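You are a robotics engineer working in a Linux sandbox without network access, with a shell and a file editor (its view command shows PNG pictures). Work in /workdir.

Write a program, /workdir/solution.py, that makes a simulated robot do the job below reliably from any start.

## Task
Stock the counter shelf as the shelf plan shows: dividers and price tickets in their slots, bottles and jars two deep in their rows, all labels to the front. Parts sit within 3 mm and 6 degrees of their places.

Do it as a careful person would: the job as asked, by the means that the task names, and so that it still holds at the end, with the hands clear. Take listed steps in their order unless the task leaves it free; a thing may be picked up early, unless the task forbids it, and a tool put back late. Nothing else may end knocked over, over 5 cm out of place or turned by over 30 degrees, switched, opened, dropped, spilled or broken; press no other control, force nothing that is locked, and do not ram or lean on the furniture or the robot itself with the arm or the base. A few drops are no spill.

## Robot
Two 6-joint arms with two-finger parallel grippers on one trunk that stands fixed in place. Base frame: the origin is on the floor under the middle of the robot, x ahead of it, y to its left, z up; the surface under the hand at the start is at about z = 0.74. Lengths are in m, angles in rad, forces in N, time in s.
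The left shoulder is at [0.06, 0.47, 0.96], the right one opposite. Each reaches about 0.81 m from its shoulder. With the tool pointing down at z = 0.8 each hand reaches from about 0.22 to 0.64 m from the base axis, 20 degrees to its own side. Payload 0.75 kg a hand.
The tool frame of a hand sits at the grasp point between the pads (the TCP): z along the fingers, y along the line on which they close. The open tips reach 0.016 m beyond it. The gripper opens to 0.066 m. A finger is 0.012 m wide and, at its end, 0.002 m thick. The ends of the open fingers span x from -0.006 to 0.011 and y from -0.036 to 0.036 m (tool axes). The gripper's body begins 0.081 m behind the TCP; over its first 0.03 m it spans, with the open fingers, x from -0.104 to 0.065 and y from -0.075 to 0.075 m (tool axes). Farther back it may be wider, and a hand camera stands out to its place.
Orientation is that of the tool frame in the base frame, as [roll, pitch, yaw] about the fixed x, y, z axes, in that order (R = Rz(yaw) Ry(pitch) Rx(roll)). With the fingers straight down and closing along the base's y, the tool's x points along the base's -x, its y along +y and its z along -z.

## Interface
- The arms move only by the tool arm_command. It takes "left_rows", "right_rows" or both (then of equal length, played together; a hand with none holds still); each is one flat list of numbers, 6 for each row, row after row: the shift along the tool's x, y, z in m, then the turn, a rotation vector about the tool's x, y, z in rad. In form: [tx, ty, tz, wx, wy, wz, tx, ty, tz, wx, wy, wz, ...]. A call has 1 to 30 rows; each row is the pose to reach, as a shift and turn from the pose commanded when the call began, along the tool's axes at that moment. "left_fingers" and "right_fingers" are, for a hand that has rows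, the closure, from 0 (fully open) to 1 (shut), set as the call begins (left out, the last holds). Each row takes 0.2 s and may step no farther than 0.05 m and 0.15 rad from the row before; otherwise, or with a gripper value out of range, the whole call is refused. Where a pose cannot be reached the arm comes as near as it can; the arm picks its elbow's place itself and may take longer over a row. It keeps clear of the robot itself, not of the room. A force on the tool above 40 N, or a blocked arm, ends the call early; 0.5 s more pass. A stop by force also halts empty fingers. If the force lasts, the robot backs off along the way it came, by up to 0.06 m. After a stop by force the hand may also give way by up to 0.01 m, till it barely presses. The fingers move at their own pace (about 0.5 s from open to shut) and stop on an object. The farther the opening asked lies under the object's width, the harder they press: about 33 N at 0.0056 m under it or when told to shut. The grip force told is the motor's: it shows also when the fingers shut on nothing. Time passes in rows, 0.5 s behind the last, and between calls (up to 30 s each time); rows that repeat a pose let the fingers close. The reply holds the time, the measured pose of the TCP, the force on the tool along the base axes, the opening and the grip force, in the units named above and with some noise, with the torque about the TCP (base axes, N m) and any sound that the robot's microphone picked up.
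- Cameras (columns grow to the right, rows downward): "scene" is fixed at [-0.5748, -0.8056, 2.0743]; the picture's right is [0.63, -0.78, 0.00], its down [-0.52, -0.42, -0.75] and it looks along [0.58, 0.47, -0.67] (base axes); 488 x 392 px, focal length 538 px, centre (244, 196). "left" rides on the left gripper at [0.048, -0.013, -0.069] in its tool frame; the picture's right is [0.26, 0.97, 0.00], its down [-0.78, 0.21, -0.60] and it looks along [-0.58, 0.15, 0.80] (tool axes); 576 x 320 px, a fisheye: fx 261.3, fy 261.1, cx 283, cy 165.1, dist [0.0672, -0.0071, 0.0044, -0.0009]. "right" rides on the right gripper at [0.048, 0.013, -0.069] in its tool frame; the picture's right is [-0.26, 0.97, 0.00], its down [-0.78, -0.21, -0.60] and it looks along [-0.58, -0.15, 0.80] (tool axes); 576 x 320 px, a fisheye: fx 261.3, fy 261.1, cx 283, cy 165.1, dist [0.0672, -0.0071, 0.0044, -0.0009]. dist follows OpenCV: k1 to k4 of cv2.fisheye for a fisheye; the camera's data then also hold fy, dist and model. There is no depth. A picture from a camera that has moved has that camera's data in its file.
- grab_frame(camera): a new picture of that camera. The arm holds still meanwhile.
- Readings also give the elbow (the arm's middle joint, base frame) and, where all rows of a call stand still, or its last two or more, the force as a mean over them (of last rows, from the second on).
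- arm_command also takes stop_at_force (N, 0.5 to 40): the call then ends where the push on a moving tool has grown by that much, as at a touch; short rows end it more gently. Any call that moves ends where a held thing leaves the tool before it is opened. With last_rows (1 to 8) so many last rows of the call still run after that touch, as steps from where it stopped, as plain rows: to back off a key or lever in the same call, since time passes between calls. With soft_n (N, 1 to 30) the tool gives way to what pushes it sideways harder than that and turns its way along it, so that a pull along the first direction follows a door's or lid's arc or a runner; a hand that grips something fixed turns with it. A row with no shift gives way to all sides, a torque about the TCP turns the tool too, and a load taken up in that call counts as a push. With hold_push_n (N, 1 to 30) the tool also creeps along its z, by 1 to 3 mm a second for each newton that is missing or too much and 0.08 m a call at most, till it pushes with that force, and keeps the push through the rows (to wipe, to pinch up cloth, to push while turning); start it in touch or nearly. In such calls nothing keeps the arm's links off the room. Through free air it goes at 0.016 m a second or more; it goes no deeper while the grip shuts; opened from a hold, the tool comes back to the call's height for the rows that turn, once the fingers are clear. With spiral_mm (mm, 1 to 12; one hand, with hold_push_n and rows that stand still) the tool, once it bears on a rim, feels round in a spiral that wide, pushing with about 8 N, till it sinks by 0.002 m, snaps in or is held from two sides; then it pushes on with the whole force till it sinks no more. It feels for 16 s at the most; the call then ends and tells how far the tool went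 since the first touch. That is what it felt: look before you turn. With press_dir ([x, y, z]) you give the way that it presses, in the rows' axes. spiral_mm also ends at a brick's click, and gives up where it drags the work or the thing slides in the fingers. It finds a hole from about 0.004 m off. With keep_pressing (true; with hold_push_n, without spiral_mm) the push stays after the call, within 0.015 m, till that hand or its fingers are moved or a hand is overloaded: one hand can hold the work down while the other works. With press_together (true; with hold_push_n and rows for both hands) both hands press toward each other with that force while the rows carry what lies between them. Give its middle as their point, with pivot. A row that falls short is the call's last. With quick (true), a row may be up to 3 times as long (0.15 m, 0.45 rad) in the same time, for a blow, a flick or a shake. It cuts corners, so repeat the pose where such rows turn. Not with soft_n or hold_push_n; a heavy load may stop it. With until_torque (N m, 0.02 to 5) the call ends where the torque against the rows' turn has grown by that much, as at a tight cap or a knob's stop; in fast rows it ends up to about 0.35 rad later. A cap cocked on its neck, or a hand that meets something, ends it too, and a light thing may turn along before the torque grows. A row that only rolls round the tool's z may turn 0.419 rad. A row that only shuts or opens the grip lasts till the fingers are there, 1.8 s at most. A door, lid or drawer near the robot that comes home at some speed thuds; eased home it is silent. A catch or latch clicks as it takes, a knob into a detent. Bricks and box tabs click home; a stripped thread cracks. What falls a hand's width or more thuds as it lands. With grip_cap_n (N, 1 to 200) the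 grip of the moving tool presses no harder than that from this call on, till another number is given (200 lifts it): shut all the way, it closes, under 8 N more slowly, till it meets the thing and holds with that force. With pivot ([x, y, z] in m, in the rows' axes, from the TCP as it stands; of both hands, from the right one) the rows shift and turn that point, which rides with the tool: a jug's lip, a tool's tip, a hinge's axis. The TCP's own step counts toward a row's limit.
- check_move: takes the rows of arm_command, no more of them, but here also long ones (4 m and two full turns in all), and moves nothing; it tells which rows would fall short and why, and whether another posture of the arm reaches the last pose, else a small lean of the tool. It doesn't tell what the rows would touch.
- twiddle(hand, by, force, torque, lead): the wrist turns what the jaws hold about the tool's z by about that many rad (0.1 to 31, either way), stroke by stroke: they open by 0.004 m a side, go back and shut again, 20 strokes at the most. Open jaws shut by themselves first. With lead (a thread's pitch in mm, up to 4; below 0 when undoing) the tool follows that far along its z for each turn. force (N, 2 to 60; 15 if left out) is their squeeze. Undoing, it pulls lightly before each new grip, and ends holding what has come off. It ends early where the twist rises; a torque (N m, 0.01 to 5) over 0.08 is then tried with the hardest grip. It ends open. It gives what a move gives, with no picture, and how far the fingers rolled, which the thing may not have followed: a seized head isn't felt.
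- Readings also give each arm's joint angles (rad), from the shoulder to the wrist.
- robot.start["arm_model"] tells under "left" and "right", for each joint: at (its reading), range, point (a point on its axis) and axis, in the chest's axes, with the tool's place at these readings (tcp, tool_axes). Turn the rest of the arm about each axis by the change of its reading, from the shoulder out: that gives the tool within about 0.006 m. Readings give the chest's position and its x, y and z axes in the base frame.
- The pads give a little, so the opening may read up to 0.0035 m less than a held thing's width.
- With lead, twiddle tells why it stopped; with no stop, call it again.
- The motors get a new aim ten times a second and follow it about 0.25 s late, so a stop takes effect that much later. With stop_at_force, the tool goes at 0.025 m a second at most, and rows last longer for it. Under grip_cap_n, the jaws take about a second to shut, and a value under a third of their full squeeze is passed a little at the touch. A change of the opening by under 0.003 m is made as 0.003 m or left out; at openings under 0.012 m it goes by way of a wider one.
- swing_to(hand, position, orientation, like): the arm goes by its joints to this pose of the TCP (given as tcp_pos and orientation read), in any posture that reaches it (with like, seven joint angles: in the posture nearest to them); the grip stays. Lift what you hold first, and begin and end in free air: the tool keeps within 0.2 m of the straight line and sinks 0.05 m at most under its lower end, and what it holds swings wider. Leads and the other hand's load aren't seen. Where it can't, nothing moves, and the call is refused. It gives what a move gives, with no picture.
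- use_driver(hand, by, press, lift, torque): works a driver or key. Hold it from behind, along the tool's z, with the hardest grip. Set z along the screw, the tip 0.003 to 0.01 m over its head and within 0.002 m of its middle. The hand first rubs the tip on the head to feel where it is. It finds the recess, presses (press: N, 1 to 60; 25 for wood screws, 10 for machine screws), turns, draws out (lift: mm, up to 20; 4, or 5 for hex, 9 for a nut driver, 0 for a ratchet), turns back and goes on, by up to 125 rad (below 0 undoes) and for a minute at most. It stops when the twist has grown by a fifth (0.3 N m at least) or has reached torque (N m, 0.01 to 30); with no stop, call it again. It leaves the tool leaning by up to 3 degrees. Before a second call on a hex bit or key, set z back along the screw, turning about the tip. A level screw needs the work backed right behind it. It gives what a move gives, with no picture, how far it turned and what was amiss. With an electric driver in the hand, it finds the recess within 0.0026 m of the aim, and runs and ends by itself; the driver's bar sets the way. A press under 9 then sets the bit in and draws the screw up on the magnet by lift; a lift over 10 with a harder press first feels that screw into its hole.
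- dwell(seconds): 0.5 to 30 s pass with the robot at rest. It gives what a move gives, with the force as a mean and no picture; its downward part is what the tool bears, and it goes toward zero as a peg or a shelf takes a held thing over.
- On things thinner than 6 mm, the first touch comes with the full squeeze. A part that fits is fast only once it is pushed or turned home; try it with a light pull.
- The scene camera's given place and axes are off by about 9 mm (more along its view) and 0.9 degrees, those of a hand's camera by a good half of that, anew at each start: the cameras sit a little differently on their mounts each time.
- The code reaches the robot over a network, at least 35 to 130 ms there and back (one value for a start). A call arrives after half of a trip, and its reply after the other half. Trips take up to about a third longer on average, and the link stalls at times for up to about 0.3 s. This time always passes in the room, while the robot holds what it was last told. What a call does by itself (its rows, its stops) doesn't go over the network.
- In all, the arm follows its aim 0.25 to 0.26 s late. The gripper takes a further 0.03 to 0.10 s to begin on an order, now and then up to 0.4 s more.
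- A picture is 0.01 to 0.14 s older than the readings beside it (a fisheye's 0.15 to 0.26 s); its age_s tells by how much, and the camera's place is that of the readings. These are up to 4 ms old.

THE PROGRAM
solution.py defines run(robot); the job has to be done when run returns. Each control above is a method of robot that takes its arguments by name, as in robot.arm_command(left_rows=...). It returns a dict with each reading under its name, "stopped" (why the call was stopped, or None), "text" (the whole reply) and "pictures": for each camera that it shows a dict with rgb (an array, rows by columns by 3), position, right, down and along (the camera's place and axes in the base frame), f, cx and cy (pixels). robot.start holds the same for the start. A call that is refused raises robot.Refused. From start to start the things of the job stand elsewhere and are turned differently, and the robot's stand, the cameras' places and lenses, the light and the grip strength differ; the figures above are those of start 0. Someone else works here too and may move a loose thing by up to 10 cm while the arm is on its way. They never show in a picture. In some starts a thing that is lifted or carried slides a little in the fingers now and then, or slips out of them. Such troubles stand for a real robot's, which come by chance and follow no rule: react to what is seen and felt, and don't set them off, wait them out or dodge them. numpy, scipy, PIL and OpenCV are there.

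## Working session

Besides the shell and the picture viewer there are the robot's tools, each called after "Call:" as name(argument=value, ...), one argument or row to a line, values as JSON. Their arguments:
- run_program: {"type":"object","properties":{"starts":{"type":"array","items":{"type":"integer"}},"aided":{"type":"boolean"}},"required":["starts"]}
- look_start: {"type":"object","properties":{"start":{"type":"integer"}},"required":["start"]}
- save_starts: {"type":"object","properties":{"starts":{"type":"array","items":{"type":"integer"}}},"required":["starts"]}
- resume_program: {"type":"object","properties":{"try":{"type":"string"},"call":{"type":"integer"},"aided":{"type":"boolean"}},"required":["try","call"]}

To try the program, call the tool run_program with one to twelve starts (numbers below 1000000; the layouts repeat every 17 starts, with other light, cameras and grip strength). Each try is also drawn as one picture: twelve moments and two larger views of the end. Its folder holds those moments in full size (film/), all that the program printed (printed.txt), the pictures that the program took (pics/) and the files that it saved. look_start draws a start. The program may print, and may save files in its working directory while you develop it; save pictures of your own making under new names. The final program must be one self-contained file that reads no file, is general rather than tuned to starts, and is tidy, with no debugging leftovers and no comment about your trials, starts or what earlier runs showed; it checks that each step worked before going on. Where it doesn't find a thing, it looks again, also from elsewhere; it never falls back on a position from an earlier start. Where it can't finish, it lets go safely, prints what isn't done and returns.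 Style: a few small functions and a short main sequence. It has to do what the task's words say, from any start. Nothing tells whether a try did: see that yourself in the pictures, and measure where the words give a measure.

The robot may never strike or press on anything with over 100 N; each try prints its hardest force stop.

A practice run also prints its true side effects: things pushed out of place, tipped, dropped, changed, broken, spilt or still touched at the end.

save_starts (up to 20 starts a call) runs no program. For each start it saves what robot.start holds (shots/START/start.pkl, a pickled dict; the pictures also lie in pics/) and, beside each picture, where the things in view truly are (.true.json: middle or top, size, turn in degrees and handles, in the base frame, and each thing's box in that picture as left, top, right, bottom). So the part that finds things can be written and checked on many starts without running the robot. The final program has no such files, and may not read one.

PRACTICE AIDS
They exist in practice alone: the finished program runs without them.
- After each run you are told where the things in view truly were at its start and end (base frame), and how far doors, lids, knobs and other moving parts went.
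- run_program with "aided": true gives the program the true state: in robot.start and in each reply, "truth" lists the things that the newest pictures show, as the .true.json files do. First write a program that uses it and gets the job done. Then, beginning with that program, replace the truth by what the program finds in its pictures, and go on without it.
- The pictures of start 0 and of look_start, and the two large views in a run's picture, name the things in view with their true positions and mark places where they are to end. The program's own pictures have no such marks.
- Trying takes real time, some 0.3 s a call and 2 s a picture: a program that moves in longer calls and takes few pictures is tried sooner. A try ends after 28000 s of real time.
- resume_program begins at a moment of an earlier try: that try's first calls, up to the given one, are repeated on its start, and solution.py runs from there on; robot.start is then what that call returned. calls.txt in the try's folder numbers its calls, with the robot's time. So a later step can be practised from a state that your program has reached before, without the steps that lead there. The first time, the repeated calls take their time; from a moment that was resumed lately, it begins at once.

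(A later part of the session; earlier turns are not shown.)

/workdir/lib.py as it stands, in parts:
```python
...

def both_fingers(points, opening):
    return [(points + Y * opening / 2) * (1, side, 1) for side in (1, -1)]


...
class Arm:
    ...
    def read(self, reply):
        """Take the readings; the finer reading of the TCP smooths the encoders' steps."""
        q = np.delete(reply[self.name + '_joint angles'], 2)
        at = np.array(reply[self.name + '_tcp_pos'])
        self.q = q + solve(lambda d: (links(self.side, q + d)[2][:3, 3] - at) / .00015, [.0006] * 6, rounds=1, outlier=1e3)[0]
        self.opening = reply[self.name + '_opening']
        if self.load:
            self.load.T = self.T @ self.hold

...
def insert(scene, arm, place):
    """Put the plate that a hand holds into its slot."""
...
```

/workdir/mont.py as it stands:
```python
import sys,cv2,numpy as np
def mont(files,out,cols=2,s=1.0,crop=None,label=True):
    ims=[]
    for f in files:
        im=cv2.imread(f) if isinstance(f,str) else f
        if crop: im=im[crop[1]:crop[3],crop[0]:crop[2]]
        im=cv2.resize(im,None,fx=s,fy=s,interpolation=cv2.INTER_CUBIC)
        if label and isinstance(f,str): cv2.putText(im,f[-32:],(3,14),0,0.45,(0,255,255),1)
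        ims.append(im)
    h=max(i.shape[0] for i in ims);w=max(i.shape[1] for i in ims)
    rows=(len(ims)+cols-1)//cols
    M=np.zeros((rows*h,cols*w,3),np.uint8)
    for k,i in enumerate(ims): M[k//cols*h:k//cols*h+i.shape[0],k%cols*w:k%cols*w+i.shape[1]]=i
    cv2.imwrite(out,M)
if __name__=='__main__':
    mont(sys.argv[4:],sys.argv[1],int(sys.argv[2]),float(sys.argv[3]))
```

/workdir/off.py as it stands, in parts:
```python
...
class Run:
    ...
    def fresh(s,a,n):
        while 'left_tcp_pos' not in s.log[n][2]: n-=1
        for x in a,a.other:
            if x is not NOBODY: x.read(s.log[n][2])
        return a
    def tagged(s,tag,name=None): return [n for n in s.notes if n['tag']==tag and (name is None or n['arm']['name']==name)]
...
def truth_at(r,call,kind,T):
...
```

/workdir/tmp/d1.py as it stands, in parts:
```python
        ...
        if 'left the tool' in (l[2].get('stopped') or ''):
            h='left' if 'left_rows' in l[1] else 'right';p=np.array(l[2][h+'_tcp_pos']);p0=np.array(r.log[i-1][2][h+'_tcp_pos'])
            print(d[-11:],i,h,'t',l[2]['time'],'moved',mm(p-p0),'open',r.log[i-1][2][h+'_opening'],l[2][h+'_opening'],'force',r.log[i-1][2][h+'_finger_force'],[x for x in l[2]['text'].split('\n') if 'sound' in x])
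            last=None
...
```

View /workdir/runs/022_start85/film.png

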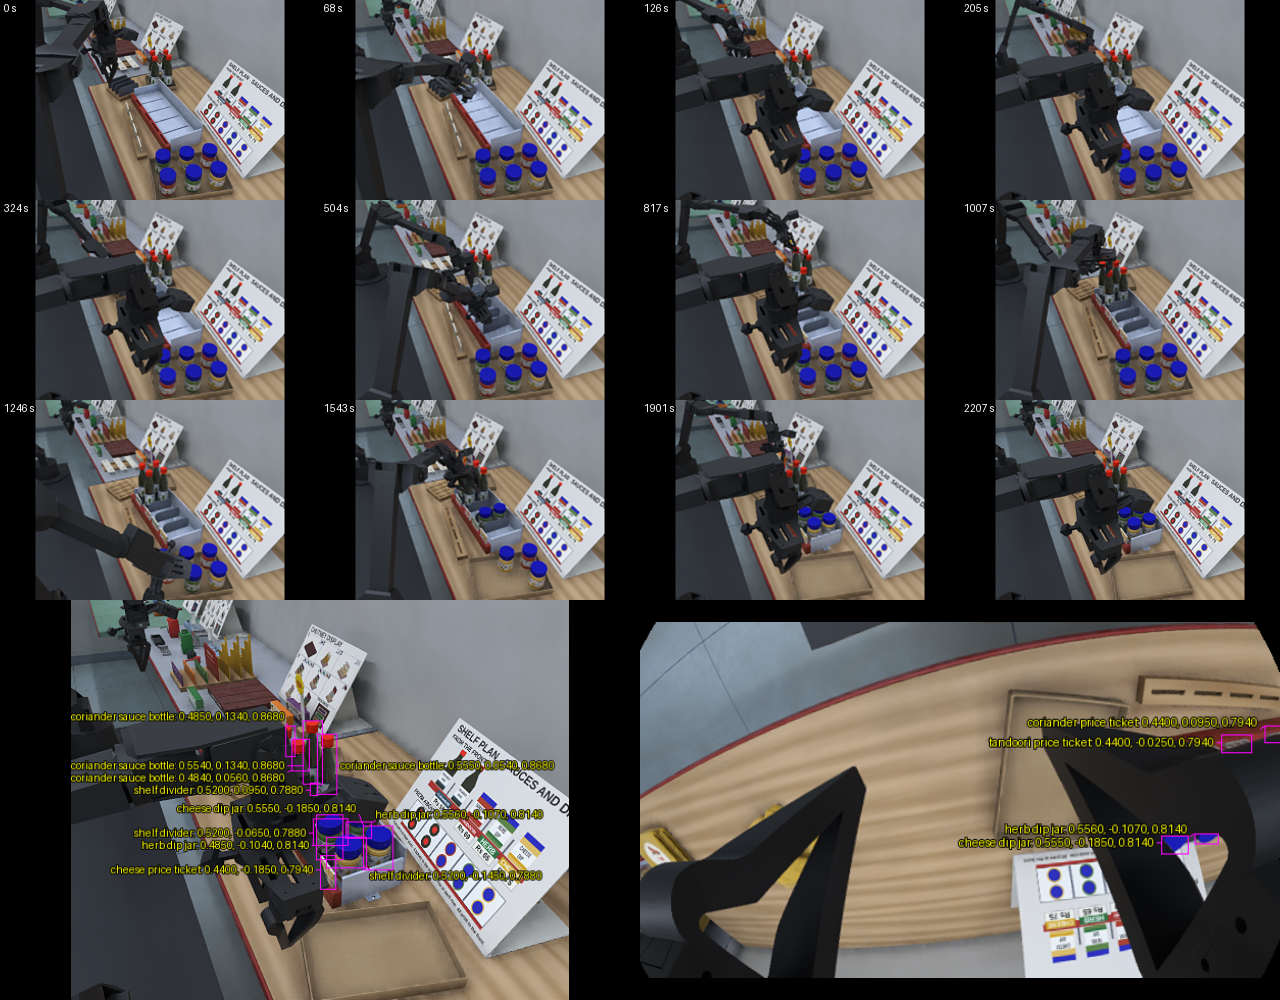

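```bash
cd /workdir && export OMP_NUM_THREADS=1 OPENBLAS_NUM_THREADS=1 && cat > tmp/b4.py <<'E'
"all 'held thing left' events: time since grip, height, opening"
import sys;sys.path.insert(0,'/workdir')
from off import *
for g in sys.argv[1:]:
  for d in sorted(glob.glob('/workdir/runs/'+g)):
    try: r=Run(d)
    except Exception: continue
    picks=[n for n in r.notes if n['tag']=='say' and n['text'].startswith('pick')];moves=r.tagged('move')
    for i,(nm,args,rep) in enumerate(r.log):
        if rep.get('stopped'):
            h='left' if 'left_rows' in args else 'right'
            j=i
            while j and r.log[j][1].get(h+'_fingers')!=1.: j-=1
            g0=r.log[j][2];m=[n for n in moves if n['call']<=i][-1:]
            p=[n for n in picks if n['call']<=i][-1:]
            print(d[-11:],i,m[0]['kind'][0] if m else '',rep['stopped'][11:60].replace(' hand): the','').replace('; the',''),'| pick#%d %s'%(len([n for n in picks if n['call']<=i]),p[0]['text'][5:] if p else ''),'| dt %.1f dz %.0f dxy %.0f open %.1f>%.1f F %.0f'%(rep['time']-g0['time'],1e3*(rep[h+'_tcp_pos'][2]-g0[h+'_tcp_pos'][2]),1e3*np.hypot(*(np.array(rep[h+'_tcp_pos'])-g0[h+'_tcp_pos'])[:2]),g0[h+'_opening']*1e3,rep[h+'_opening']*1e3,g0[h+'_finger_force']),rep.get('sound') or '')
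E
python3 tmp/b4.py '017*' '018*' '019*' '021*' '022*' | cut -c1-200; python3 - <<'E'
from off import *
r=Run('022_start85')
for i in range(589,597):
    nm,a,rep=r.log[i];print(i,nm,len(a.get('right_rows',[]))//6,a.get('right_fingers'),rep['time'],rep['right_tcp_pos'],rep['right_opening'],rep['right_finger_force'],rep['right_force'])
print(r.log[594][2]['text'][:200], [l for l in r.log[594][2]['text'].split('\n') if 'sound' in l])
E
```

```text
018_start37 436 B row 11 (left held thing left the tool; | pick#12 l tilt 40 heading -0 cam under | dt 3.2 dz 59 dxy 1 open 28.3>0.0 F 34 
018_start38 401 B row 9 (left held thing left the tool;  | pick#9 l tilt 70 heading -41 cam over | dt 56.4 dz -5 dxy 205 open 28.5>0.0 F 30 
018_start42 661 B row 8 (left force on the tool passed i | pick#19 l tilt 40 heading -95 cam over | dt 114.1 dz 37 dxy 18 open 28.6>28.6 F 32 
018_start42 693 B row 2 (left force on the tool passed i | pick#19 l tilt 40 heading -95 cam over | dt 186.9 dz 28 dxy 20 open 28.6>28.6 F 32 
018_start44 417 B row 5 (left arm was blocked comma | pick#9 l tilt 50 heading -29 cam over | dt 43.5 dz 80 dxy 224 open 28.4>28.4 F 22 
018_start44 437 B row 2 (left force on the tool passed i | pick#9 l tilt 50 heading -29 cam over | dt 80.5 dz 83 dxy 220 open 28.4>27.7 F 22 
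019_start53 374 T row 6 (right force on the tool passed  | pick#8 r tilt 25 heading -1 cam over | dt 2.0 dz 0 dxy 0 open 6.0>6.0 F 29 
019_start53 375 T row 5 (right force on the tool passed  | pick#8 r tilt 25 heading -1 cam over | dt 3.8 dz 1 dxy 0 open 6.0>6.0 F 29 
019_start53 376 T row 4 (right force on the tool passed  | pick#8 r tilt 25 heading -1 cam over | dt 5.7 dz 1 dxy 0 open 6.0>6.0 F 29 
019_start53 377 T row 5 (right force on the tool passed  | pick#8 r tilt 25 heading -1 cam over | dt 7.5 dz 1 dxy 1 open 6.0>6.0 F 29 
019_start53 378 T row 4 (right force on the tool passed  | pick#8 r tilt 25 heading -1 cam over | dt 9.4 dz 1 dxy 1 open 6.0>6.0 F 29 
019_start53 379 T row 5 (right force on the tool passed  | pick#8 r tilt 25 heading -1 cam over | dt 11.3 dz 2 dxy 1 open 6.0>6.0 F 29 
019_start53 380 T row 4 (right force on the tool passed  | pick#8 r tilt 25 heading -1 cam over | dt 12.8 dz 2 dxy 1 open 6.0>6.2 F 29 
019_start53 381 T row 4 (right force on the tool passed  | pick#8 r tilt 25 heading -1 cam over | dt 14.1 dz 2 dxy 1 open 6.0>6.2 F 29 
019_start53 382 T row 4 (right force on the tool passed  | pick#8 r tilt 25 heading -1 cam over | dt 15.5 dz 2 dxy 1 open 6.0>6.2 F 29 
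019_start53 383 T row 4 (right force on the tool passed  | pick#8 r tilt 25 heading -1 cam over | dt 16.8 dz 2 dxy 1 open 6.0>6.2 F 29 
019_start53 384 T row 4 (right force on the tool passed  | pick#8 r tilt 25 heading -1 cam over | dt 18.2 dz 2 dxy 1 open 6.0>6.2 F 29 
019_start53 385 T row 4 (right force on the tool passed  | pick#8 r tilt 25 heading -1 cam over | dt 19.6 dz 3 dxy 1 open 6.0>6.2 F 29 
019_start53 386 T row 4 (right force on the tool passed  | pick#8 r tilt 25 heading -1 cam over | dt 20.9 dz 3 dxy 2 open 6.0>6.2 F 29 
019_start53 387 T row 5 (right force on the tool passed  | pick#8 r tilt 25 heading -1 cam over | dt 22.3 dz 3 dxy 2 open 6.0>6.2 F 29 
019_start53 388 T row 4 (right force on the tool passed  | pick#8 r tilt 25 heading -1 cam over | dt 23.9 dz 4 dxy 2 open 6.0>6.2 F 29 
019_start53 389 T row 4 (right force on the tool passed  | pick#8 r tilt 25 heading -1 cam over | dt 25.1 dz 4 dxy 2 open 6.0>6.2 F 29 
019_start53 390 T row 4 (right force on the tool passed  | pick#8 r tilt 25 heading -1 cam over | dt 26.5 dz 4 dxy 2 open 6.0>6.2 F 29 
019_start53 391 T row 4 (right force on the tool passed  | pick#8 r tilt 25 heading -1 cam over | dt 27.8 dz 4 dxy 2 open 6.0>6.2 F 29 
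019_start53 392 T row 4 (right force on the tool passed  | pick#8 r tilt 25 heading -1 cam over | dt 29.2 dz 4 dxy 2 open 6.0>6.2 F 29 
019_start53 393 T row 4 (right force on the tool passed  | pick#8 r tilt 25 heading -1 cam over | dt 30.5 dz 4 dxy 2 open 6.0>6.2 F 29 
019_start53 394 T row 4 (right force on the tool passed  | pick#8 r tilt 25 heading -1 cam over | dt 32.0 dz 5 dxy 3 open 6.0>6.2 F 29 
019_start53 395 B row 5 (right force on the tool passed  | pick#8 r tilt 25 heading -1 cam over | dt 33.8 dz 6 dxy 3 open 6.0>6.2 F 29 
019_start53 396 B row 4 (right force on the tool passed  | pick#8 r tilt 25 heading -1 cam over | dt 35.7 dz 6 dxy 3 open 6.0>6.2 F 29 
019_start53 397 J row 4 (right force on the tool passed  | pick#8 r tilt 25 heading -1 cam over | dt 37.0 dz 6 dxy 3 open 6.0>6.2 F 29 
019_start53 496 J row 8 (right held thing left the tool; | pick#12 r tilt 40 heading -4 cam under | dt 2.5 dz 33 dxy 2 open 51.1>0.0 F 29 
019_start53 782 T row 8 (left force on the tool passed i | pick#21 l tilt 10 heading 0 cam over | dt 2.1 dz 0 dxy 0 open 6.0>6.0 F 29 
019_start53 783 T row 5 (left force on the tool passed i | pick#21 l tilt 10 heading 0 cam over | dt 3.6 dz 1 dxy 0 open 6.0>6.0 F 29 
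019_start53 784 T row 4 (left force on the tool passed i | pick#21 l tilt 10 heading 0 cam over | dt 5.2 dz 0 dxy 1 open 6.0>6.0 F 29 
019_start53 785 T row 7 (left force on the tool passed i | pick#21 l tilt 10 heading 0 cam over | dt 7.2 dz 1 dxy 1 open 6.0>6.0 F 29 
019_start53 786 T row 4 (left force on the tool passed i | pick#21 l tilt 10 heading 0 cam over | dt 8.6 dz 1 dxy 1 open 6.0>6.0 F 29 
019_start53 787 T row 7 (left force on the tool passed i | pick#21 l tilt 10 heading 0 cam over | dt 10.5 dz 1 dxy 1 open 6.0>6.0 F 29 
019_start53 788 T row 3 (left force on the tool passed i | pick#21 l tilt 10 heading 0 cam over | dt 11.7 dz 1 dxy 1 open 6.0>6.0 F 29 
019_start53 789 T row 7 (left force on the tool passed i | pick#21 l tilt 10 heading 0 cam over | dt 13.6 dz 1 dxy 1 open 6.0>6.0 F 29 
019_start53 790 T row 3 (left force on the tool passed i | pick#21 l tilt 10 heading 0 cam over | dt 14.9 dz 1 dxy 1 open 6.0>6.2 F 29 
019_start53 791 T row 7 (left force on the tool passed i | pick#21 l tilt 10 heading 0 cam over | dt 16.7 dz 1 dxy 1 open 6.0>6.2 F 29 
019_start55 402 B row 30 (right arm was blocked com | pick#9 r tilt 80 heading 59 cam over | dt 6.9 dz 3 dxy 1 open 28.5>28.5 F 29 
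019_start55 403 B row 18 (right arm was blocked com | pick#9 r tilt 80 heading 59 cam over | dt 11.0 dz 5 dxy 1 open 28.5>26.3 F 29 
019_start55 404 B row 7 (right arm was blocked comm | pick#9 r tilt 80 heading 59 cam over | dt 13.2 dz 5 dxy 20 open 28.5>26.1 F 29 
019_start55 405 B row 23 (right arm was blocked com | pick#9 r tilt 80 heading 59 cam over | dt 18.4 dz 11 dxy 19 open 28.5>26.1 F 29 
019_start55 406 B row 5 (right arm was blocked comm | pick#9 r tilt 80 heading 59 cam over | dt 20.1 dz 7 dxy 40 open 28.5>26.0 F 29 
019_start55 407 B row 23 (right arm was blocked com | pick#9 r tilt 80 heading 59 cam over | dt 25.1 dz 12 dxy 39 open 28.5>25.9 F 29 
019_start55 408 B row 5 (right arm was blocked comm | pick#9 r tilt 80 heading 59 cam over | dt 26.8 dz 2 dxy 63 open 28.5>25.7 F 29 
019_start55 409 B row 21 (right arm was blocked com | pick#9 r tilt 80 heading 59 cam over | dt 31.5 dz 10 dxy 61 open 28.5>25.7 F 29 
019_start55 410 B row 5 (right arm was blocked comm | pick#9 r tilt 80 heading 59 cam over | dt 33.1 dz -7 dxy 80 open 28.5>25.7 F 29 
019_start55 411 B row 17 (right arm was blocked com | pick#9 r tilt 80 heading 59 cam over | dt 37.0 dz 10 dxy 77 open 28.5>25.6 F 29 
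019_start55 412 B row 5 (right arm was blocked comm | pick#9 r tilt 80 heading 59 cam over | dt 38.6 dz -28 dxy 99 open 28.5>25.0 F 29 
019_start55 415 B row 5 (right arm was blocked comm | pick#9 r tilt 80 heading 59 cam over | dt 47.1 dz 49 dxy 125 open 28.5>24.4 F 29 
019_start55 465 B row 7 (left arm was blocked comma | pick#10 l tilt 60 heading -88 cam under | dt 28.4 dz 45 dxy 268 open 28.5>28.5 F 29 
019_start55 629 J row 8 (right force on the tool passed  | pick#11 r tilt 40 heading 27 cam under | dt 47.3 dz 110 dxy 396 open 51.1>50.2 F 29 
019_start55 919 J row 8 (right force on the tool passed  | pick#16 r tilt 30 heading -43 cam under | dt 1319.8 dz 150 dxy 172 open 28.5>65.5 F 29 
019_start58 483 B row 4 (left arm was blocked comma | pick#10 l tilt 40 heading -30 cam under | dt 5.3 dz 25 dxy 26 open 28.6>28.6 F 30 
019_start58 486 B row 5 (left arm was blocked comma | pick#10 l tilt 40 heading -30 cam under | dt 11.6 dz 15 dxy 47 open 28.6>28.4 F 30 
019_start58 515 B row 3 (left arm was blocked comma | pick#11 l tilt 60 heading -46 cam under | dt 5.3 dz 4 dxy 14 open 28.4>28.6 F 29 
019_start58 518 B row 5 (left arm was blocked comma | pick#11 l tilt 60 heading -46 cam under | dt 12.8 dz 2 dxy 33 open 28.4>28.6 F 29 
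019_start58 521 B row 4 (left arm was blocked comma | pick#11 l tilt 60 heading -46 cam under | dt 20.0 dz 27 dxy 50 open 28.4>28.6 F 29 
019_start58 524 B row 4 (left arm was blocked comma | pick#11 l tilt 60 heading -46 cam under | dt 26.3 dz 28 dxy 70 open 28.4>28.4 F 29 
019_start58 527 B row 5 (left arm was blocked comma | pick#11 l tilt 60 heading -46 cam under | dt 32.7 dz 36 dxy 88 open 28.4>28.4 F 29 
019_start58 559 B row 3 (left arm was blocked comma | pick#12 l tilt 60 heading -35 cam over | dt 5.0 dz 17 dxy 7 open 28.6>28.6 F 29 
019_start58 562 B row 5 (left arm was blocked comma | pick#12 l tilt 60 heading -35 cam over | dt 11.9 dz 8 dxy 22 open 28.6>28.4 F 29 
019_start58 565 B row 5 (left arm was blocked comma | pick#12 l tilt 60 heading -35 cam over | dt 19.2 dz 32 dxy 30 open 28.6>28.4 F 29 
019_start58 568 B row 4 (left arm was blocked comma | pick#12 l tilt 60 heading -35 cam over | dt 25.9 dz 29 dxy 37 open 28.6>28.4 F 29 
019_start58 569 B row 10 (left arm was blocked comm | pick#12 l tilt 60 heading -35 cam over | dt 28.5 dz 34 dxy 43 open 28.6>28.4 F 29 
019_start58 570 B row 5 (left arm was blocked comma | pick#12 l tilt 60 heading -35 cam over | dt 30.0 dz 2 dxy 55 open 28.6>28.6 F 29 
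019_start58 573 B row 4 (left arm was blocked comma | pick#12 l tilt 60 heading -35 cam over | dt 37.8 dz 22 dxy 73 open 28.6>28.8 F 29 
019_start58 574 B row 10 (left arm was blocked comm | pick#12 l tilt 60 heading -35 cam over | dt 40.4 dz 28 dxy 79 open 28.6>28.6 F 29 
019_start58 575 B row 4 (left force on the tool passed i | pick#12 l tilt 60 heading -35 cam over | dt 41.9 dz -14 dxy 93 open 28.6>28.6 F 29 
019_start58 576 B row 10 (left arm was blocked comm | pick#12 l tilt 60 heading -35 cam over | dt 44.5 dz -9 dxy 98 open 28.6>28.6 F 29 
019_start58 577 B row 5 (left arm was blocked comma | pick#12 l tilt 60 heading -35 cam over | dt 46.1 dz -35 dxy 117 open 28.6>28.6 F 29 
019_start58 948 B row 5 (right arm was blocked comm | pick#21 r tilt 40 heading 29 cam over | dt 5.5 dz 25 dxy 38 open 28.4>28.6 F 29 
019_start59 384 T row 8 (right force on the tool passed  | pick#8 r tilt 10 heading -178 cam over | dt 2.2 dz 5 dxy 2 open 5.9>5.9 F 22 
019_start59 385 T row 6 (right force on the tool passed  | pick#8 r tilt 10 heading -178 cam over | dt 4.0 dz 7 dxy 2 open 5.9>5.9 F 22 
019_start59 386 T row 4 (right force on the tool passed  | pick#8 r tilt 10 heading -178 cam over | dt 5.5 dz 12 dxy 4 open 5.9>5.9 F 22 
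019_start59 389 T row 5 (right force on the tool passed  | pick#8 r tilt 10 heading -178 cam over | dt 10.2 dz 15 dxy 5 open 5.9>5.9 F 22 
019_start59 390 T row 6 (right force on the tool passed  | pick#8 r tilt 10 heading -178 cam over | dt 12.0 dz 18 dxy 6 open 5.9>5.9 F 22 
019_start59 391 T row 4 (right force on the tool passed  | pick#8 r tilt 10 heading -178 cam over | dt 13.6 dz 33 dxy 4 open 5.9>0.0 F 22 
019_start61 508 B row 18 (left arm was blocked comm | pick#11 l tilt 80 heading 1 cam under | dt 4.1 dz 1 dxy 2 open 28.7>28.7 F 21 
019_start61 509 B row 10 (left arm was blocked comm | pick#11 l tilt 80 heading 1 cam under | dt 6.7 dz 1 dxy 2 open 28.7>28.7 F 21 
019_start61 510 B row 5 (left arm was blocked comma | pick#11 l tilt 80 heading 1 cam under | dt 8.6 dz 3 dxy 17 open 28.7>28.7 F 21 
019_start61 511 B row 14 (left arm was blocked comm | pick#11 l tilt 80 heading 1 cam under | dt 12.0 dz 8 dxy 14 open 28.7>28.7 F 21 
019_start61 512 B row 5 (left arm was blocked comma | pick#11 l tilt 80 heading 1 cam under | dt 13.8 dz 4 dxy 20 open 28.7>28.9 F 21 
019_start61 513 B row 15 (left arm was blocked comm | pick#11 l tilt 80 heading 1 cam under | dt 17.2 dz 13 dxy 18 open 28.7>28.7 F 21 
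019_start61 514 B row 5 (left arm was blocked comma | pick#11 l tilt 80 heading 1 cam under | dt 19.2 dz -0 dxy 37 open 28.7>28.7 F 21 
019_start61 515 B row 14 (left arm was blocked comm | pick#11 l tilt 80 heading 1 cam under | dt 22.5 dz 14 dxy 35 open 28.7>28.7 F 21 
019_start61 516 B row 5 (left arm was blocked comma | pick#11 l tilt 80 heading 1 cam under | dt 24.2 dz 0 dxy 47 open 28.7>28.7 F 21 
019_start61 517 B row 12 (left arm was blocked comm | pick#11 l tilt 80 heading 1 cam under | dt 27.2 dz 15 dxy 47 open 28.7>28.7 F 21 
019_start61 518 B row 5 (left arm was blocked comma | pick#11 l tilt 80 heading 1 cam under | dt 28.9 dz -1 dxy 62 open 28.7>28.7 F 21 
019_start61 519 B row 15 (left arm was blocked comm | pick#11 l tilt 80 heading 1 cam under | dt 32.3 dz 27 dxy 60 open 28.7>28.7 F 21 
019_start61 520 B row 5 (left arm was blocked comma | pick#11 l tilt 80 heading 1 cam under | dt 33.9 dz -1 dxy 78 open 28.7>28.7 F 21 
019_start61 523 B row 5 (left arm was blocked comma | pick#11 l tilt 80 heading 1 cam under | dt 41.3 dz 25 dxy 94 open 28.7>28.7 F 21 
019_start61 579 B row 18 (left arm was blocked comm | pick#12 l tilt 80 heading -20 cam under | dt 4.1 dz 0 dxy 0 open 28.7>28.7 F 21 
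019_start61 580 B row 13 (left arm was blocked comm | pick#12 l tilt 80 heading -20 cam under | dt 7.3 dz 2 dxy 0 open 28.7>28.7 F 21 
019_start61 581 B row 5 (left arm was blocked comma | pick#12 l tilt 80 heading -20 cam under | dt 9.2 dz 5 dxy 23 open 28.7>28.9 F 21 
019_start61 582 B row 17 (left arm was blocked comm | pick#12 l tilt 80 heading -20 cam under | dt 13.2 dz 7 dxy 20 open 28.7>28.7 F 21 
019_start61 583 B row 6 (left arm was blocked comma | pick#12 l tilt 80 heading -20 cam under | dt 15.0 dz 1 dxy 52 open 28.7>28.7 F 21 
019_start61 584 J row 19 (left arm was blocked comm | pick#12 l tilt 80 heading -20 cam under | dt 19.2 dz 15 dxy 48 open 28.7>28.7 F 21 
019_start61 586 J row 16 (left arm was blocked comm | pick#12 l tilt 80 heading -20 cam under | dt 25.1 dz 24 dxy 46 open 28.7>28.7 F 21 
019_start61 640 B row 4 (left arm was blocked comma | pick#13 l tilt 60 heading -23 cam under | dt 5.6 dz 4 dxy 14 open 28.7>28.7 F 21 
019_start61 643 B row 5 (left arm was blocked comma | pick#13 l tilt 60 heading -23 cam under | dt 13.6 dz 15 dxy 29 open 28.7>28.7 F 21 
019_start61 644 B row 11 (left arm was blocked comm | pick#13 l tilt 60 heading -23 cam under | dt 16.2 dz 32 dxy 32 open 28.7>28.7 F 21 
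019_start61 645 B row 5 (left arm was blocked comma | pick#13 l tilt 60 heading -23 cam under | dt 18.3 dz 22 dxy 46 open 28.7>28.7 F 21 
019_start61 648 B row 6 (left force on the tool passed i | pick#13 l tilt 60 heading -23 cam under | dt 25.9 dz 28 dxy 66 open 28.7>28.7 F 21 
019_start61 651 B row 5 (left arm was blocked comma | pick#13 l tilt 60 heading -23 cam under | dt 33.0 dz 6 dxy 93 open 28.7>28.7 F 21 
019_start61 652 B row 12 (left arm was blocked comm | pick#13 l tilt 60 heading -23 cam under | dt 35.8 dz 28 dxy 97 open 28.7>28.7 F 21 
019_start61 653 B row 5 (left arm was blocked comma | pick#13 l tilt 60 heading -23 cam under | dt 37.8 dz -5 dxy 117 open 28.7>28.9 F 21 
019_start62 937 B row 5 (left arm was blocked comma | pick#15 l tilt 50 heading -1 cam over | dt 5.4 dz 7 dxy 33 open 28.7>28.9 F 20 
019_start62 940 B row 4 (left arm was blocked comma | pick#15 l tilt 50 heading -1 cam over | dt 12.3 dz 14 dxy 59 open 28.7>28.9 F 20 
019_start62 1007 B row 4 (left arm was blocked comma | pick#17 l tilt 60 heading -38 cam under | dt 5.1 dz 7 dxy 11 open 28.7>28.7 F 20 
019_start62 1010 B row 4 (left arm was blocked comma | pick#17 l tilt 60 heading -38 cam under | dt 12.4 dz 17 dxy 17 open 28.7>28.7 F 20 
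019_start62 1013 B row 4 (left arm was blocked comma | pick#17 l tilt 60 heading -38 cam under | dt 19.2 dz 14 dxy 30 open 28.7>28.7 F 20 
019_start62 1014 B row 9 (left arm was blocked comma | pick#17 l tilt 60 heading -38 cam under | dt 21.5 dz 19 dxy 35 open 28.7>28.7 F 20 
019_start62 1015 B row 5 (left arm was blocked comma | pick#17 l tilt 60 heading -38 cam under | dt 23.2 dz 4 dxy 42 open 28.7>28.7 F 20 
019_start62 1016 B row 11 (left arm was blocked comm | pick#17 l tilt 60 heading -38 cam under | dt 25.9 dz 15 dxy 51 open 28.7>28.7 F 20 
019_start62 1017 B row 7 (left arm was blocked comma | pick#17 l tilt 60 heading -38 cam under | dt 28.1 dz 13 dxy 87 open 28.7>28.7 F 20 
019_start62 1020 B row 5 (left arm was blocked comma | pick#17 l tilt 60 heading -38 cam under | dt 34.8 dz 23 dxy 110 open 28.7>28.7 F 20 
019_start62 1275 J row 13 (right held thing left the tool | pick#22 r tilt 40 heading 64 cam over | dt 3.4 dz 62 dxy 1 open 51.1>0.0 F 20 
019_start62 1396 J row 6 (right held thing left the tool; | pick#25 r tilt 60 heading -51 cam under | dt 2.3 dz 34 dxy 2 open 50.9>0.0 F 20 
019_start63 360 T row 6 (right force on the tool passed  | pick#8 r tilt 30 heading 1 cam over | dt 1.7 dz 0 dxy 1 open 5.9>5.9 F 30 
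019_start63 361 T row 5 (right force on the tool passed  | pick#8 r tilt 30 heading 1 cam over | dt 3.2 dz 0 dxy 1 open 5.9>5.9 F 30 
019_start63 362 T row 4 (right force on the tool passed  | pick#8 r tilt 30 heading 1 cam over | dt 5.2 dz 1 dxy 1 open 5.9>5.9 F 30 
019_start63 363 T row 6 (right force on the tool passed  | pick#8 r tilt 30 heading 1 cam over | dt 7.0 dz 1 dxy 1 open 5.9>5.9 F 30 
019_start63 364 T row 4 (right force on the tool passed  | pick#8 r tilt 30 heading 1 cam over | dt 9.0 dz 1 dxy 1 open 5.9>5.9 F 30 
019_start63 365 T row 5 (right force on the tool passed  | pick#8 r tilt 30 heading 1 cam over | dt 10.6 dz 1 dxy 2 open 5.9>5.9 F 30 
019_start63 366 T row 4 (right force on the tool passed  | pick#8 r tilt 30 heading 1 cam over | dt 12.5 dz 1 dxy 2 open 5.9>5.9 F 30 
019_start63 367 T row 5 (right force on the tool passed  | pick#8 r tilt 30 heading 1 cam over | dt 14.1 dz 2 dxy 2 open 5.9>5.9 F 30 
019_start63 368 T row 4 (right force on the tool passed  | pick#8 r tilt 30 heading 1 cam over | dt 15.8 dz 2 dxy 2 open 5.9>5.9 F 30 
019_start63 369 T row 4 (right force on the tool passed  | pick#8 r tilt 30 heading 1 cam over | dt 17.2 dz 2 dxy 2 open 5.9>5.9 F 30 
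019_start63 370 T row 4 (right force on the tool passed  | pick#8 r tilt 30 heading 1 cam over | dt 18.6 dz 2 dxy 2 open 5.9>5.9 F 30 
019_start63 371 T row 5 (right force on the tool passed  | pick#8 r tilt 30 heading 1 cam over | dt 20.1 dz 2 dxy 2 open 5.9>5.9 F 30 
019_start63 372 T row 4 (right force on the tool passed  | pick#8 r tilt 30 heading 1 cam over | dt 21.7 dz 2 dxy 2 open 5.9>5.9 F 30 
019_start63 373 T row 5 (right force on the tool passed  | pick#8 r tilt 30 heading 1 cam over | dt 23.3 dz 2 dxy 3 open 5.9>5.9 F 30 
019_start63 374 T row 4 (right force on the tool passed  | pick#8 r tilt 30 heading 1 cam over | dt 25.1 dz 3 dxy 3 open 5.9>5.9 F 30 
019_start63 375 T row 4 (right force on the tool passed  | pick#8 r tilt 30 heading 1 cam over | dt 26.4 dz 3 dxy 3 open 5.9>5.9 F 30 
019_start63 376 T row 4 (right force on the tool passed  | pick#8 r tilt 30 heading 1 cam over | dt 27.8 dz 3 dxy 3 open 5.9>5.9 F 30 
019_start63 377 T row 5 (right force on the tool passed  | pick#8 r tilt 30 heading 1 cam over | dt 29.3 dz 3 dxy 3 open 5.9>5.9 F 30 
019_start63 378 T row 4 (right force on the tool passed  | pick#8 r tilt 30 heading 1 cam over | dt 30.9 dz 3 dxy 3 open 5.9>5.9 F 30 
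019_start63 379 T row 5 (right force on the tool passed  | pick#8 r tilt 30 heading 1 cam over | dt 32.4 dz 4 dxy 3 open 5.9>5.9 F 30 
019_start63 380 T row 4 (right force on the tool passed  | pick#8 r tilt 30 heading 1 cam over | dt 33.9 dz 4 dxy 4 open 5.9>5.9 F 30 
019_start63 381 B row 4 (right force on the tool passed  | pick#8 r tilt 30 heading 1 cam over | dt 35.2 dz 4 dxy 4 open 5.9>5.9 F 30 
019_start63 382 B row 4 (right force on the tool passed  | pick#8 r tilt 30 heading 1 cam over | dt 36.7 dz 4 dxy 4 open 5.9>5.9 F 30 
019_start63 383 J row 5 (right force on the tool passed  | pick#8 r tilt 30 heading 1 cam over | dt 38.1 dz 5 dxy 4 open 5.9>5.9 F 30 
021_start70 535 B row 7 (left held thing left the tool;  | pick#14 l tilt 60 heading -10 cam over | dt 1.8 dz 30 dxy 3 open 28.3>0.0 F 34 
021_start70 632 J row 4 (right held thing left the tool; | pick#17 r tilt 40 heading -44 cam under | dt 6.6 dz 119 dxy 44 open 50.8>0.0 F 33 
22_start100 340 B row 6 (left held thing left the tool;  | pick#9 l tilt 40 heading 12 cam under | dt 2.1 dz 26 dxy 1 open 28.3>0.0 F 32 
022_start85 571 J row 16 (right held thing left the tool | pick#17 r tilt 40 heading 35 cam under | dt 3.4 dz 22 dxy 2 open 51.2>0.0 F 33 
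022_start85 594 J row 7 (right held thing left the tool; | pick#18 r tilt 40 heading 50 cam over | dt 10.2 dz 135 dxy 20 open 50.7>0.0 F 32 
022_start88 697 J row 8 (right held thing left the tool; | pick#20 r tilt 70 heading 50 cam under | dt 2.5 dz 40 dxy 0 open 51.2>0.0 F 21 
022_start97 534 B row 8 (left held thing left the tool;  | pick#15 l tilt 50 heading -23 cam over | dt 2.8 dz 40 dxy 1 open 28.7>0.0 F 33 
022_start97 584 B row 7 (left held thing left the tool;  | pick#17 l tilt 80 heading -16 cam over | dt 2.5 dz 38 dxy 1 open 28.5>0.0 F 33 
022_start97 712 B row 7 (left held thing left the tool;  | pick#22 l tilt 80 heading -8 cam over | dt 2.5 dz 36 dxy 1 open 28.5>0.0 F 33 
589 arm_command 2 None 1236.0 [0.3572, -0.3844, 0.8306] 0.0657 0.1 [-3.6, -0.7, 2.4]
590 arm_command 8 None 1238.1 [0.3545, -0.3858, 0.8283] 0.0657 0.0 [0.0, 0.4, 1.3]
591 arm_command 2 1.0 1239.3 [0.3555, -0.3854, 0.8283] 0.0507 31.9 [1.7, 0.2, 4.5]
592 arm_command 30 None 1246.1 [0.3531, -0.3837, 0.8941] 0.0507 32.6 [-0.9, 0.9, -4.4]
593 arm_command 1 None 1246.9 [0.3534, -0.3836, 0.8945] 0.0507 32.5 [-1.0, 0.8, -4.0]
594 arm_command 30 None 1249.5 [0.3585, -0.4051, 0.9631] 0.0 25.6 [0.4, 0.4, 0.5]
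595 arm_command 2 0.7575757575757576 1250.9 [0.3585, -0.405, 0.9632] 0.0159 0.0 [0.1, 0.5, 0.2]
596 arm_command 9 None 1253.3 [0.341, -0.4249, 1.0197] 0.0159 0.1 [0.4, 1.0, -3.6]
time: 1249.5
left_tcp_pos: [0.222, 0.4647, 1.0614]
left_orientation: [-3.112, -0.049, -3.14]
left_force: [0.6, -0.3, 0.4]
left_ft_torque: [0.03, -0.01, 0.01]
left_opening: 0.0475
left_finger_force: 0. []
```

```bash
cd /workdir && export OMP_NUM_THREADS=1 OPENBLAS_NUM_THREADS=1 && cat > tmp/b5.py <<'E'
"per start: sequence of container picks with opening, slide seen at inspect (true dz vs hand), slip-outs"
import sys;sys.path.insert(0,'/workdir')
from off import *
for g in sys.argv[1:]:
  for d in sorted(glob.glob('/workdir/runs/'+g)):
    r=Run(d);o=[];cur=None
    for n in r.notes:
        if n['tag']=='move': cur=None;k=n['kind']
        if n['tag']=='say' and n['text'].startswith('pick') and k in('Jar','Bottle'):
            h='left' if n['text'][5]=='l' else 'right';j=n['call']
            while j<len(r.log)-1 and r.log[j][1].get(h+'_fingers')!=1.: j+=1
            op=r.log[j][2][h+'_opening']*1e3;F=r.log[j][2][h+'_finger_force'];w=n['text'].split()
            cur=[k[0],'',''];o.append(cur)
            if op<(50.85 if k=='Jar' else 28.15): cur[1]='[%.1f t%s%s]'%(op,w[3],w[-1][0])
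        if cur and n['tag']=='refine' and n['why']=='inspect':
            tr=truth_at(r,n['call'],n['kind'],n['before'])
            if tr and tr[0][2]>.0025: cur[2]+='~%.0f'%(tr[0][2]*1e3)
        if cur and n['tag']=='say' and 'left the tool' in n['text']: cur[2]+='X'+('c' if 'carry' in n['text'] else '')
    print(d[-3:],'F%.0f'%F,' '.join(''.join(c) for c in o))
E
python3 tmp/b5.py '021*' '022*' | cut -c1-220
```

```text
t68 F33 B B B B B~6 B J J[50.8 t40u]~6 J[50.8 t40u] J[50.8 t40u] J J[50.8 t30u]~6 J[50.8 t40o]~71 J[50.8 t40u]~68 J~70 J~69
t70 F33 B B B~7 B B BX B B J[50.8 t40u]Xc J J[50.8 t30u]~3 J[50.8 t30u] J J J~70 J~70 J[50.8 t40u]~70 J~70
t72 F27 B B B B B B B B J J J J J~70 J~69
t73 F32 B B B B B J[50.7 t50o] J~7 J J J[50.7 t40u]~66 J[50.7 t40u]~70
t75 F33 B B B B B B B B B J J J J J~65 J~69
t78 F29 B B B B B B B~4 B B B J J J J J~70 J
t79 F22 B B B B B B B J J J J J~68 J~65
t80 F26 B B B B B B J[50.8 t50o] J J J J[50.8 t40o]~70 J~68
t81 F33 B~5 B B B B B B J J~5 J J J~72 J~70
t84 F24 B B B B J[50.8 t40u] J J J J[50.8 t40u] J~69 J~69 J~69
100 F32 BX B B B B J[50.8 t50u] J[50.8 t60u] J J[50.8 t40u] J[50.8 t40u] J[50.8 t40u] J[50.8 t40u] J[50.8 t40u]~63 J~61 J~68
101 F32 B B B B B B J[50.8 t40u] J[50.8 t40u] J J[50.8 t40u] J~68 J~68 J~70
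t85 F33 B B B B B~3 B B B JX J[50.7 t40o]Xc J~4 J J J J~64 J~70 J[50.8 t40u]~68 B
t87 F32 B B B B B B B B J[50.8 t40u] J J J[50.8 t30u] J J[50.8 t40u] J J~71 J[50.8 t40u]~71
t88 F21 B B B B B~5 J J J J J JX J J J~16 J J~70 J~69 J~71 J~67
t89 F33 B B B B B B B B B B B B B B J J J J J J J~70 J[50.8 t40u]~68 J[50.8 t40u]~68 J[50.8 t30u]~68 B
t92 F32 B~7 B B B B B B B B B~3 B B B B J~8 J J[50.8 t40u] J[50.8 t40u] J[50.8 t40o] J J[50.8 t30u] J~63 J~67
t93 F27 B B B B J J J J J J~68 J~68 J~69
t95 F31 B B~3 B~3 B~4 B B B B B J J[50.8 t50o] J J J~69 J~70 B J[50.8 t50o]~54 J~59 J~69 J~69 J[50.8 t50o]~64 J[50.8 t40o]~70 B
t96 F31 B B B~4 B~3 B~5 B B B J J J J J J[50.8 t60o] J J~70 J~65 B
t97 F33 B B B B B B BX B BX B B B B BX B B B B J[50.7 t50o] J J J J J J J J[50.8 t40u] J[50.8 t40u]~61 J[50.8 t40u]~63 J~61 J[50.8 t50u] J[50.8 t70u]~59 J J[50.7 t70o]~61 J[50.8 t70o]~59 J~63
t99 F21 B B B B B B B B J J J J J J~69 J~69
```

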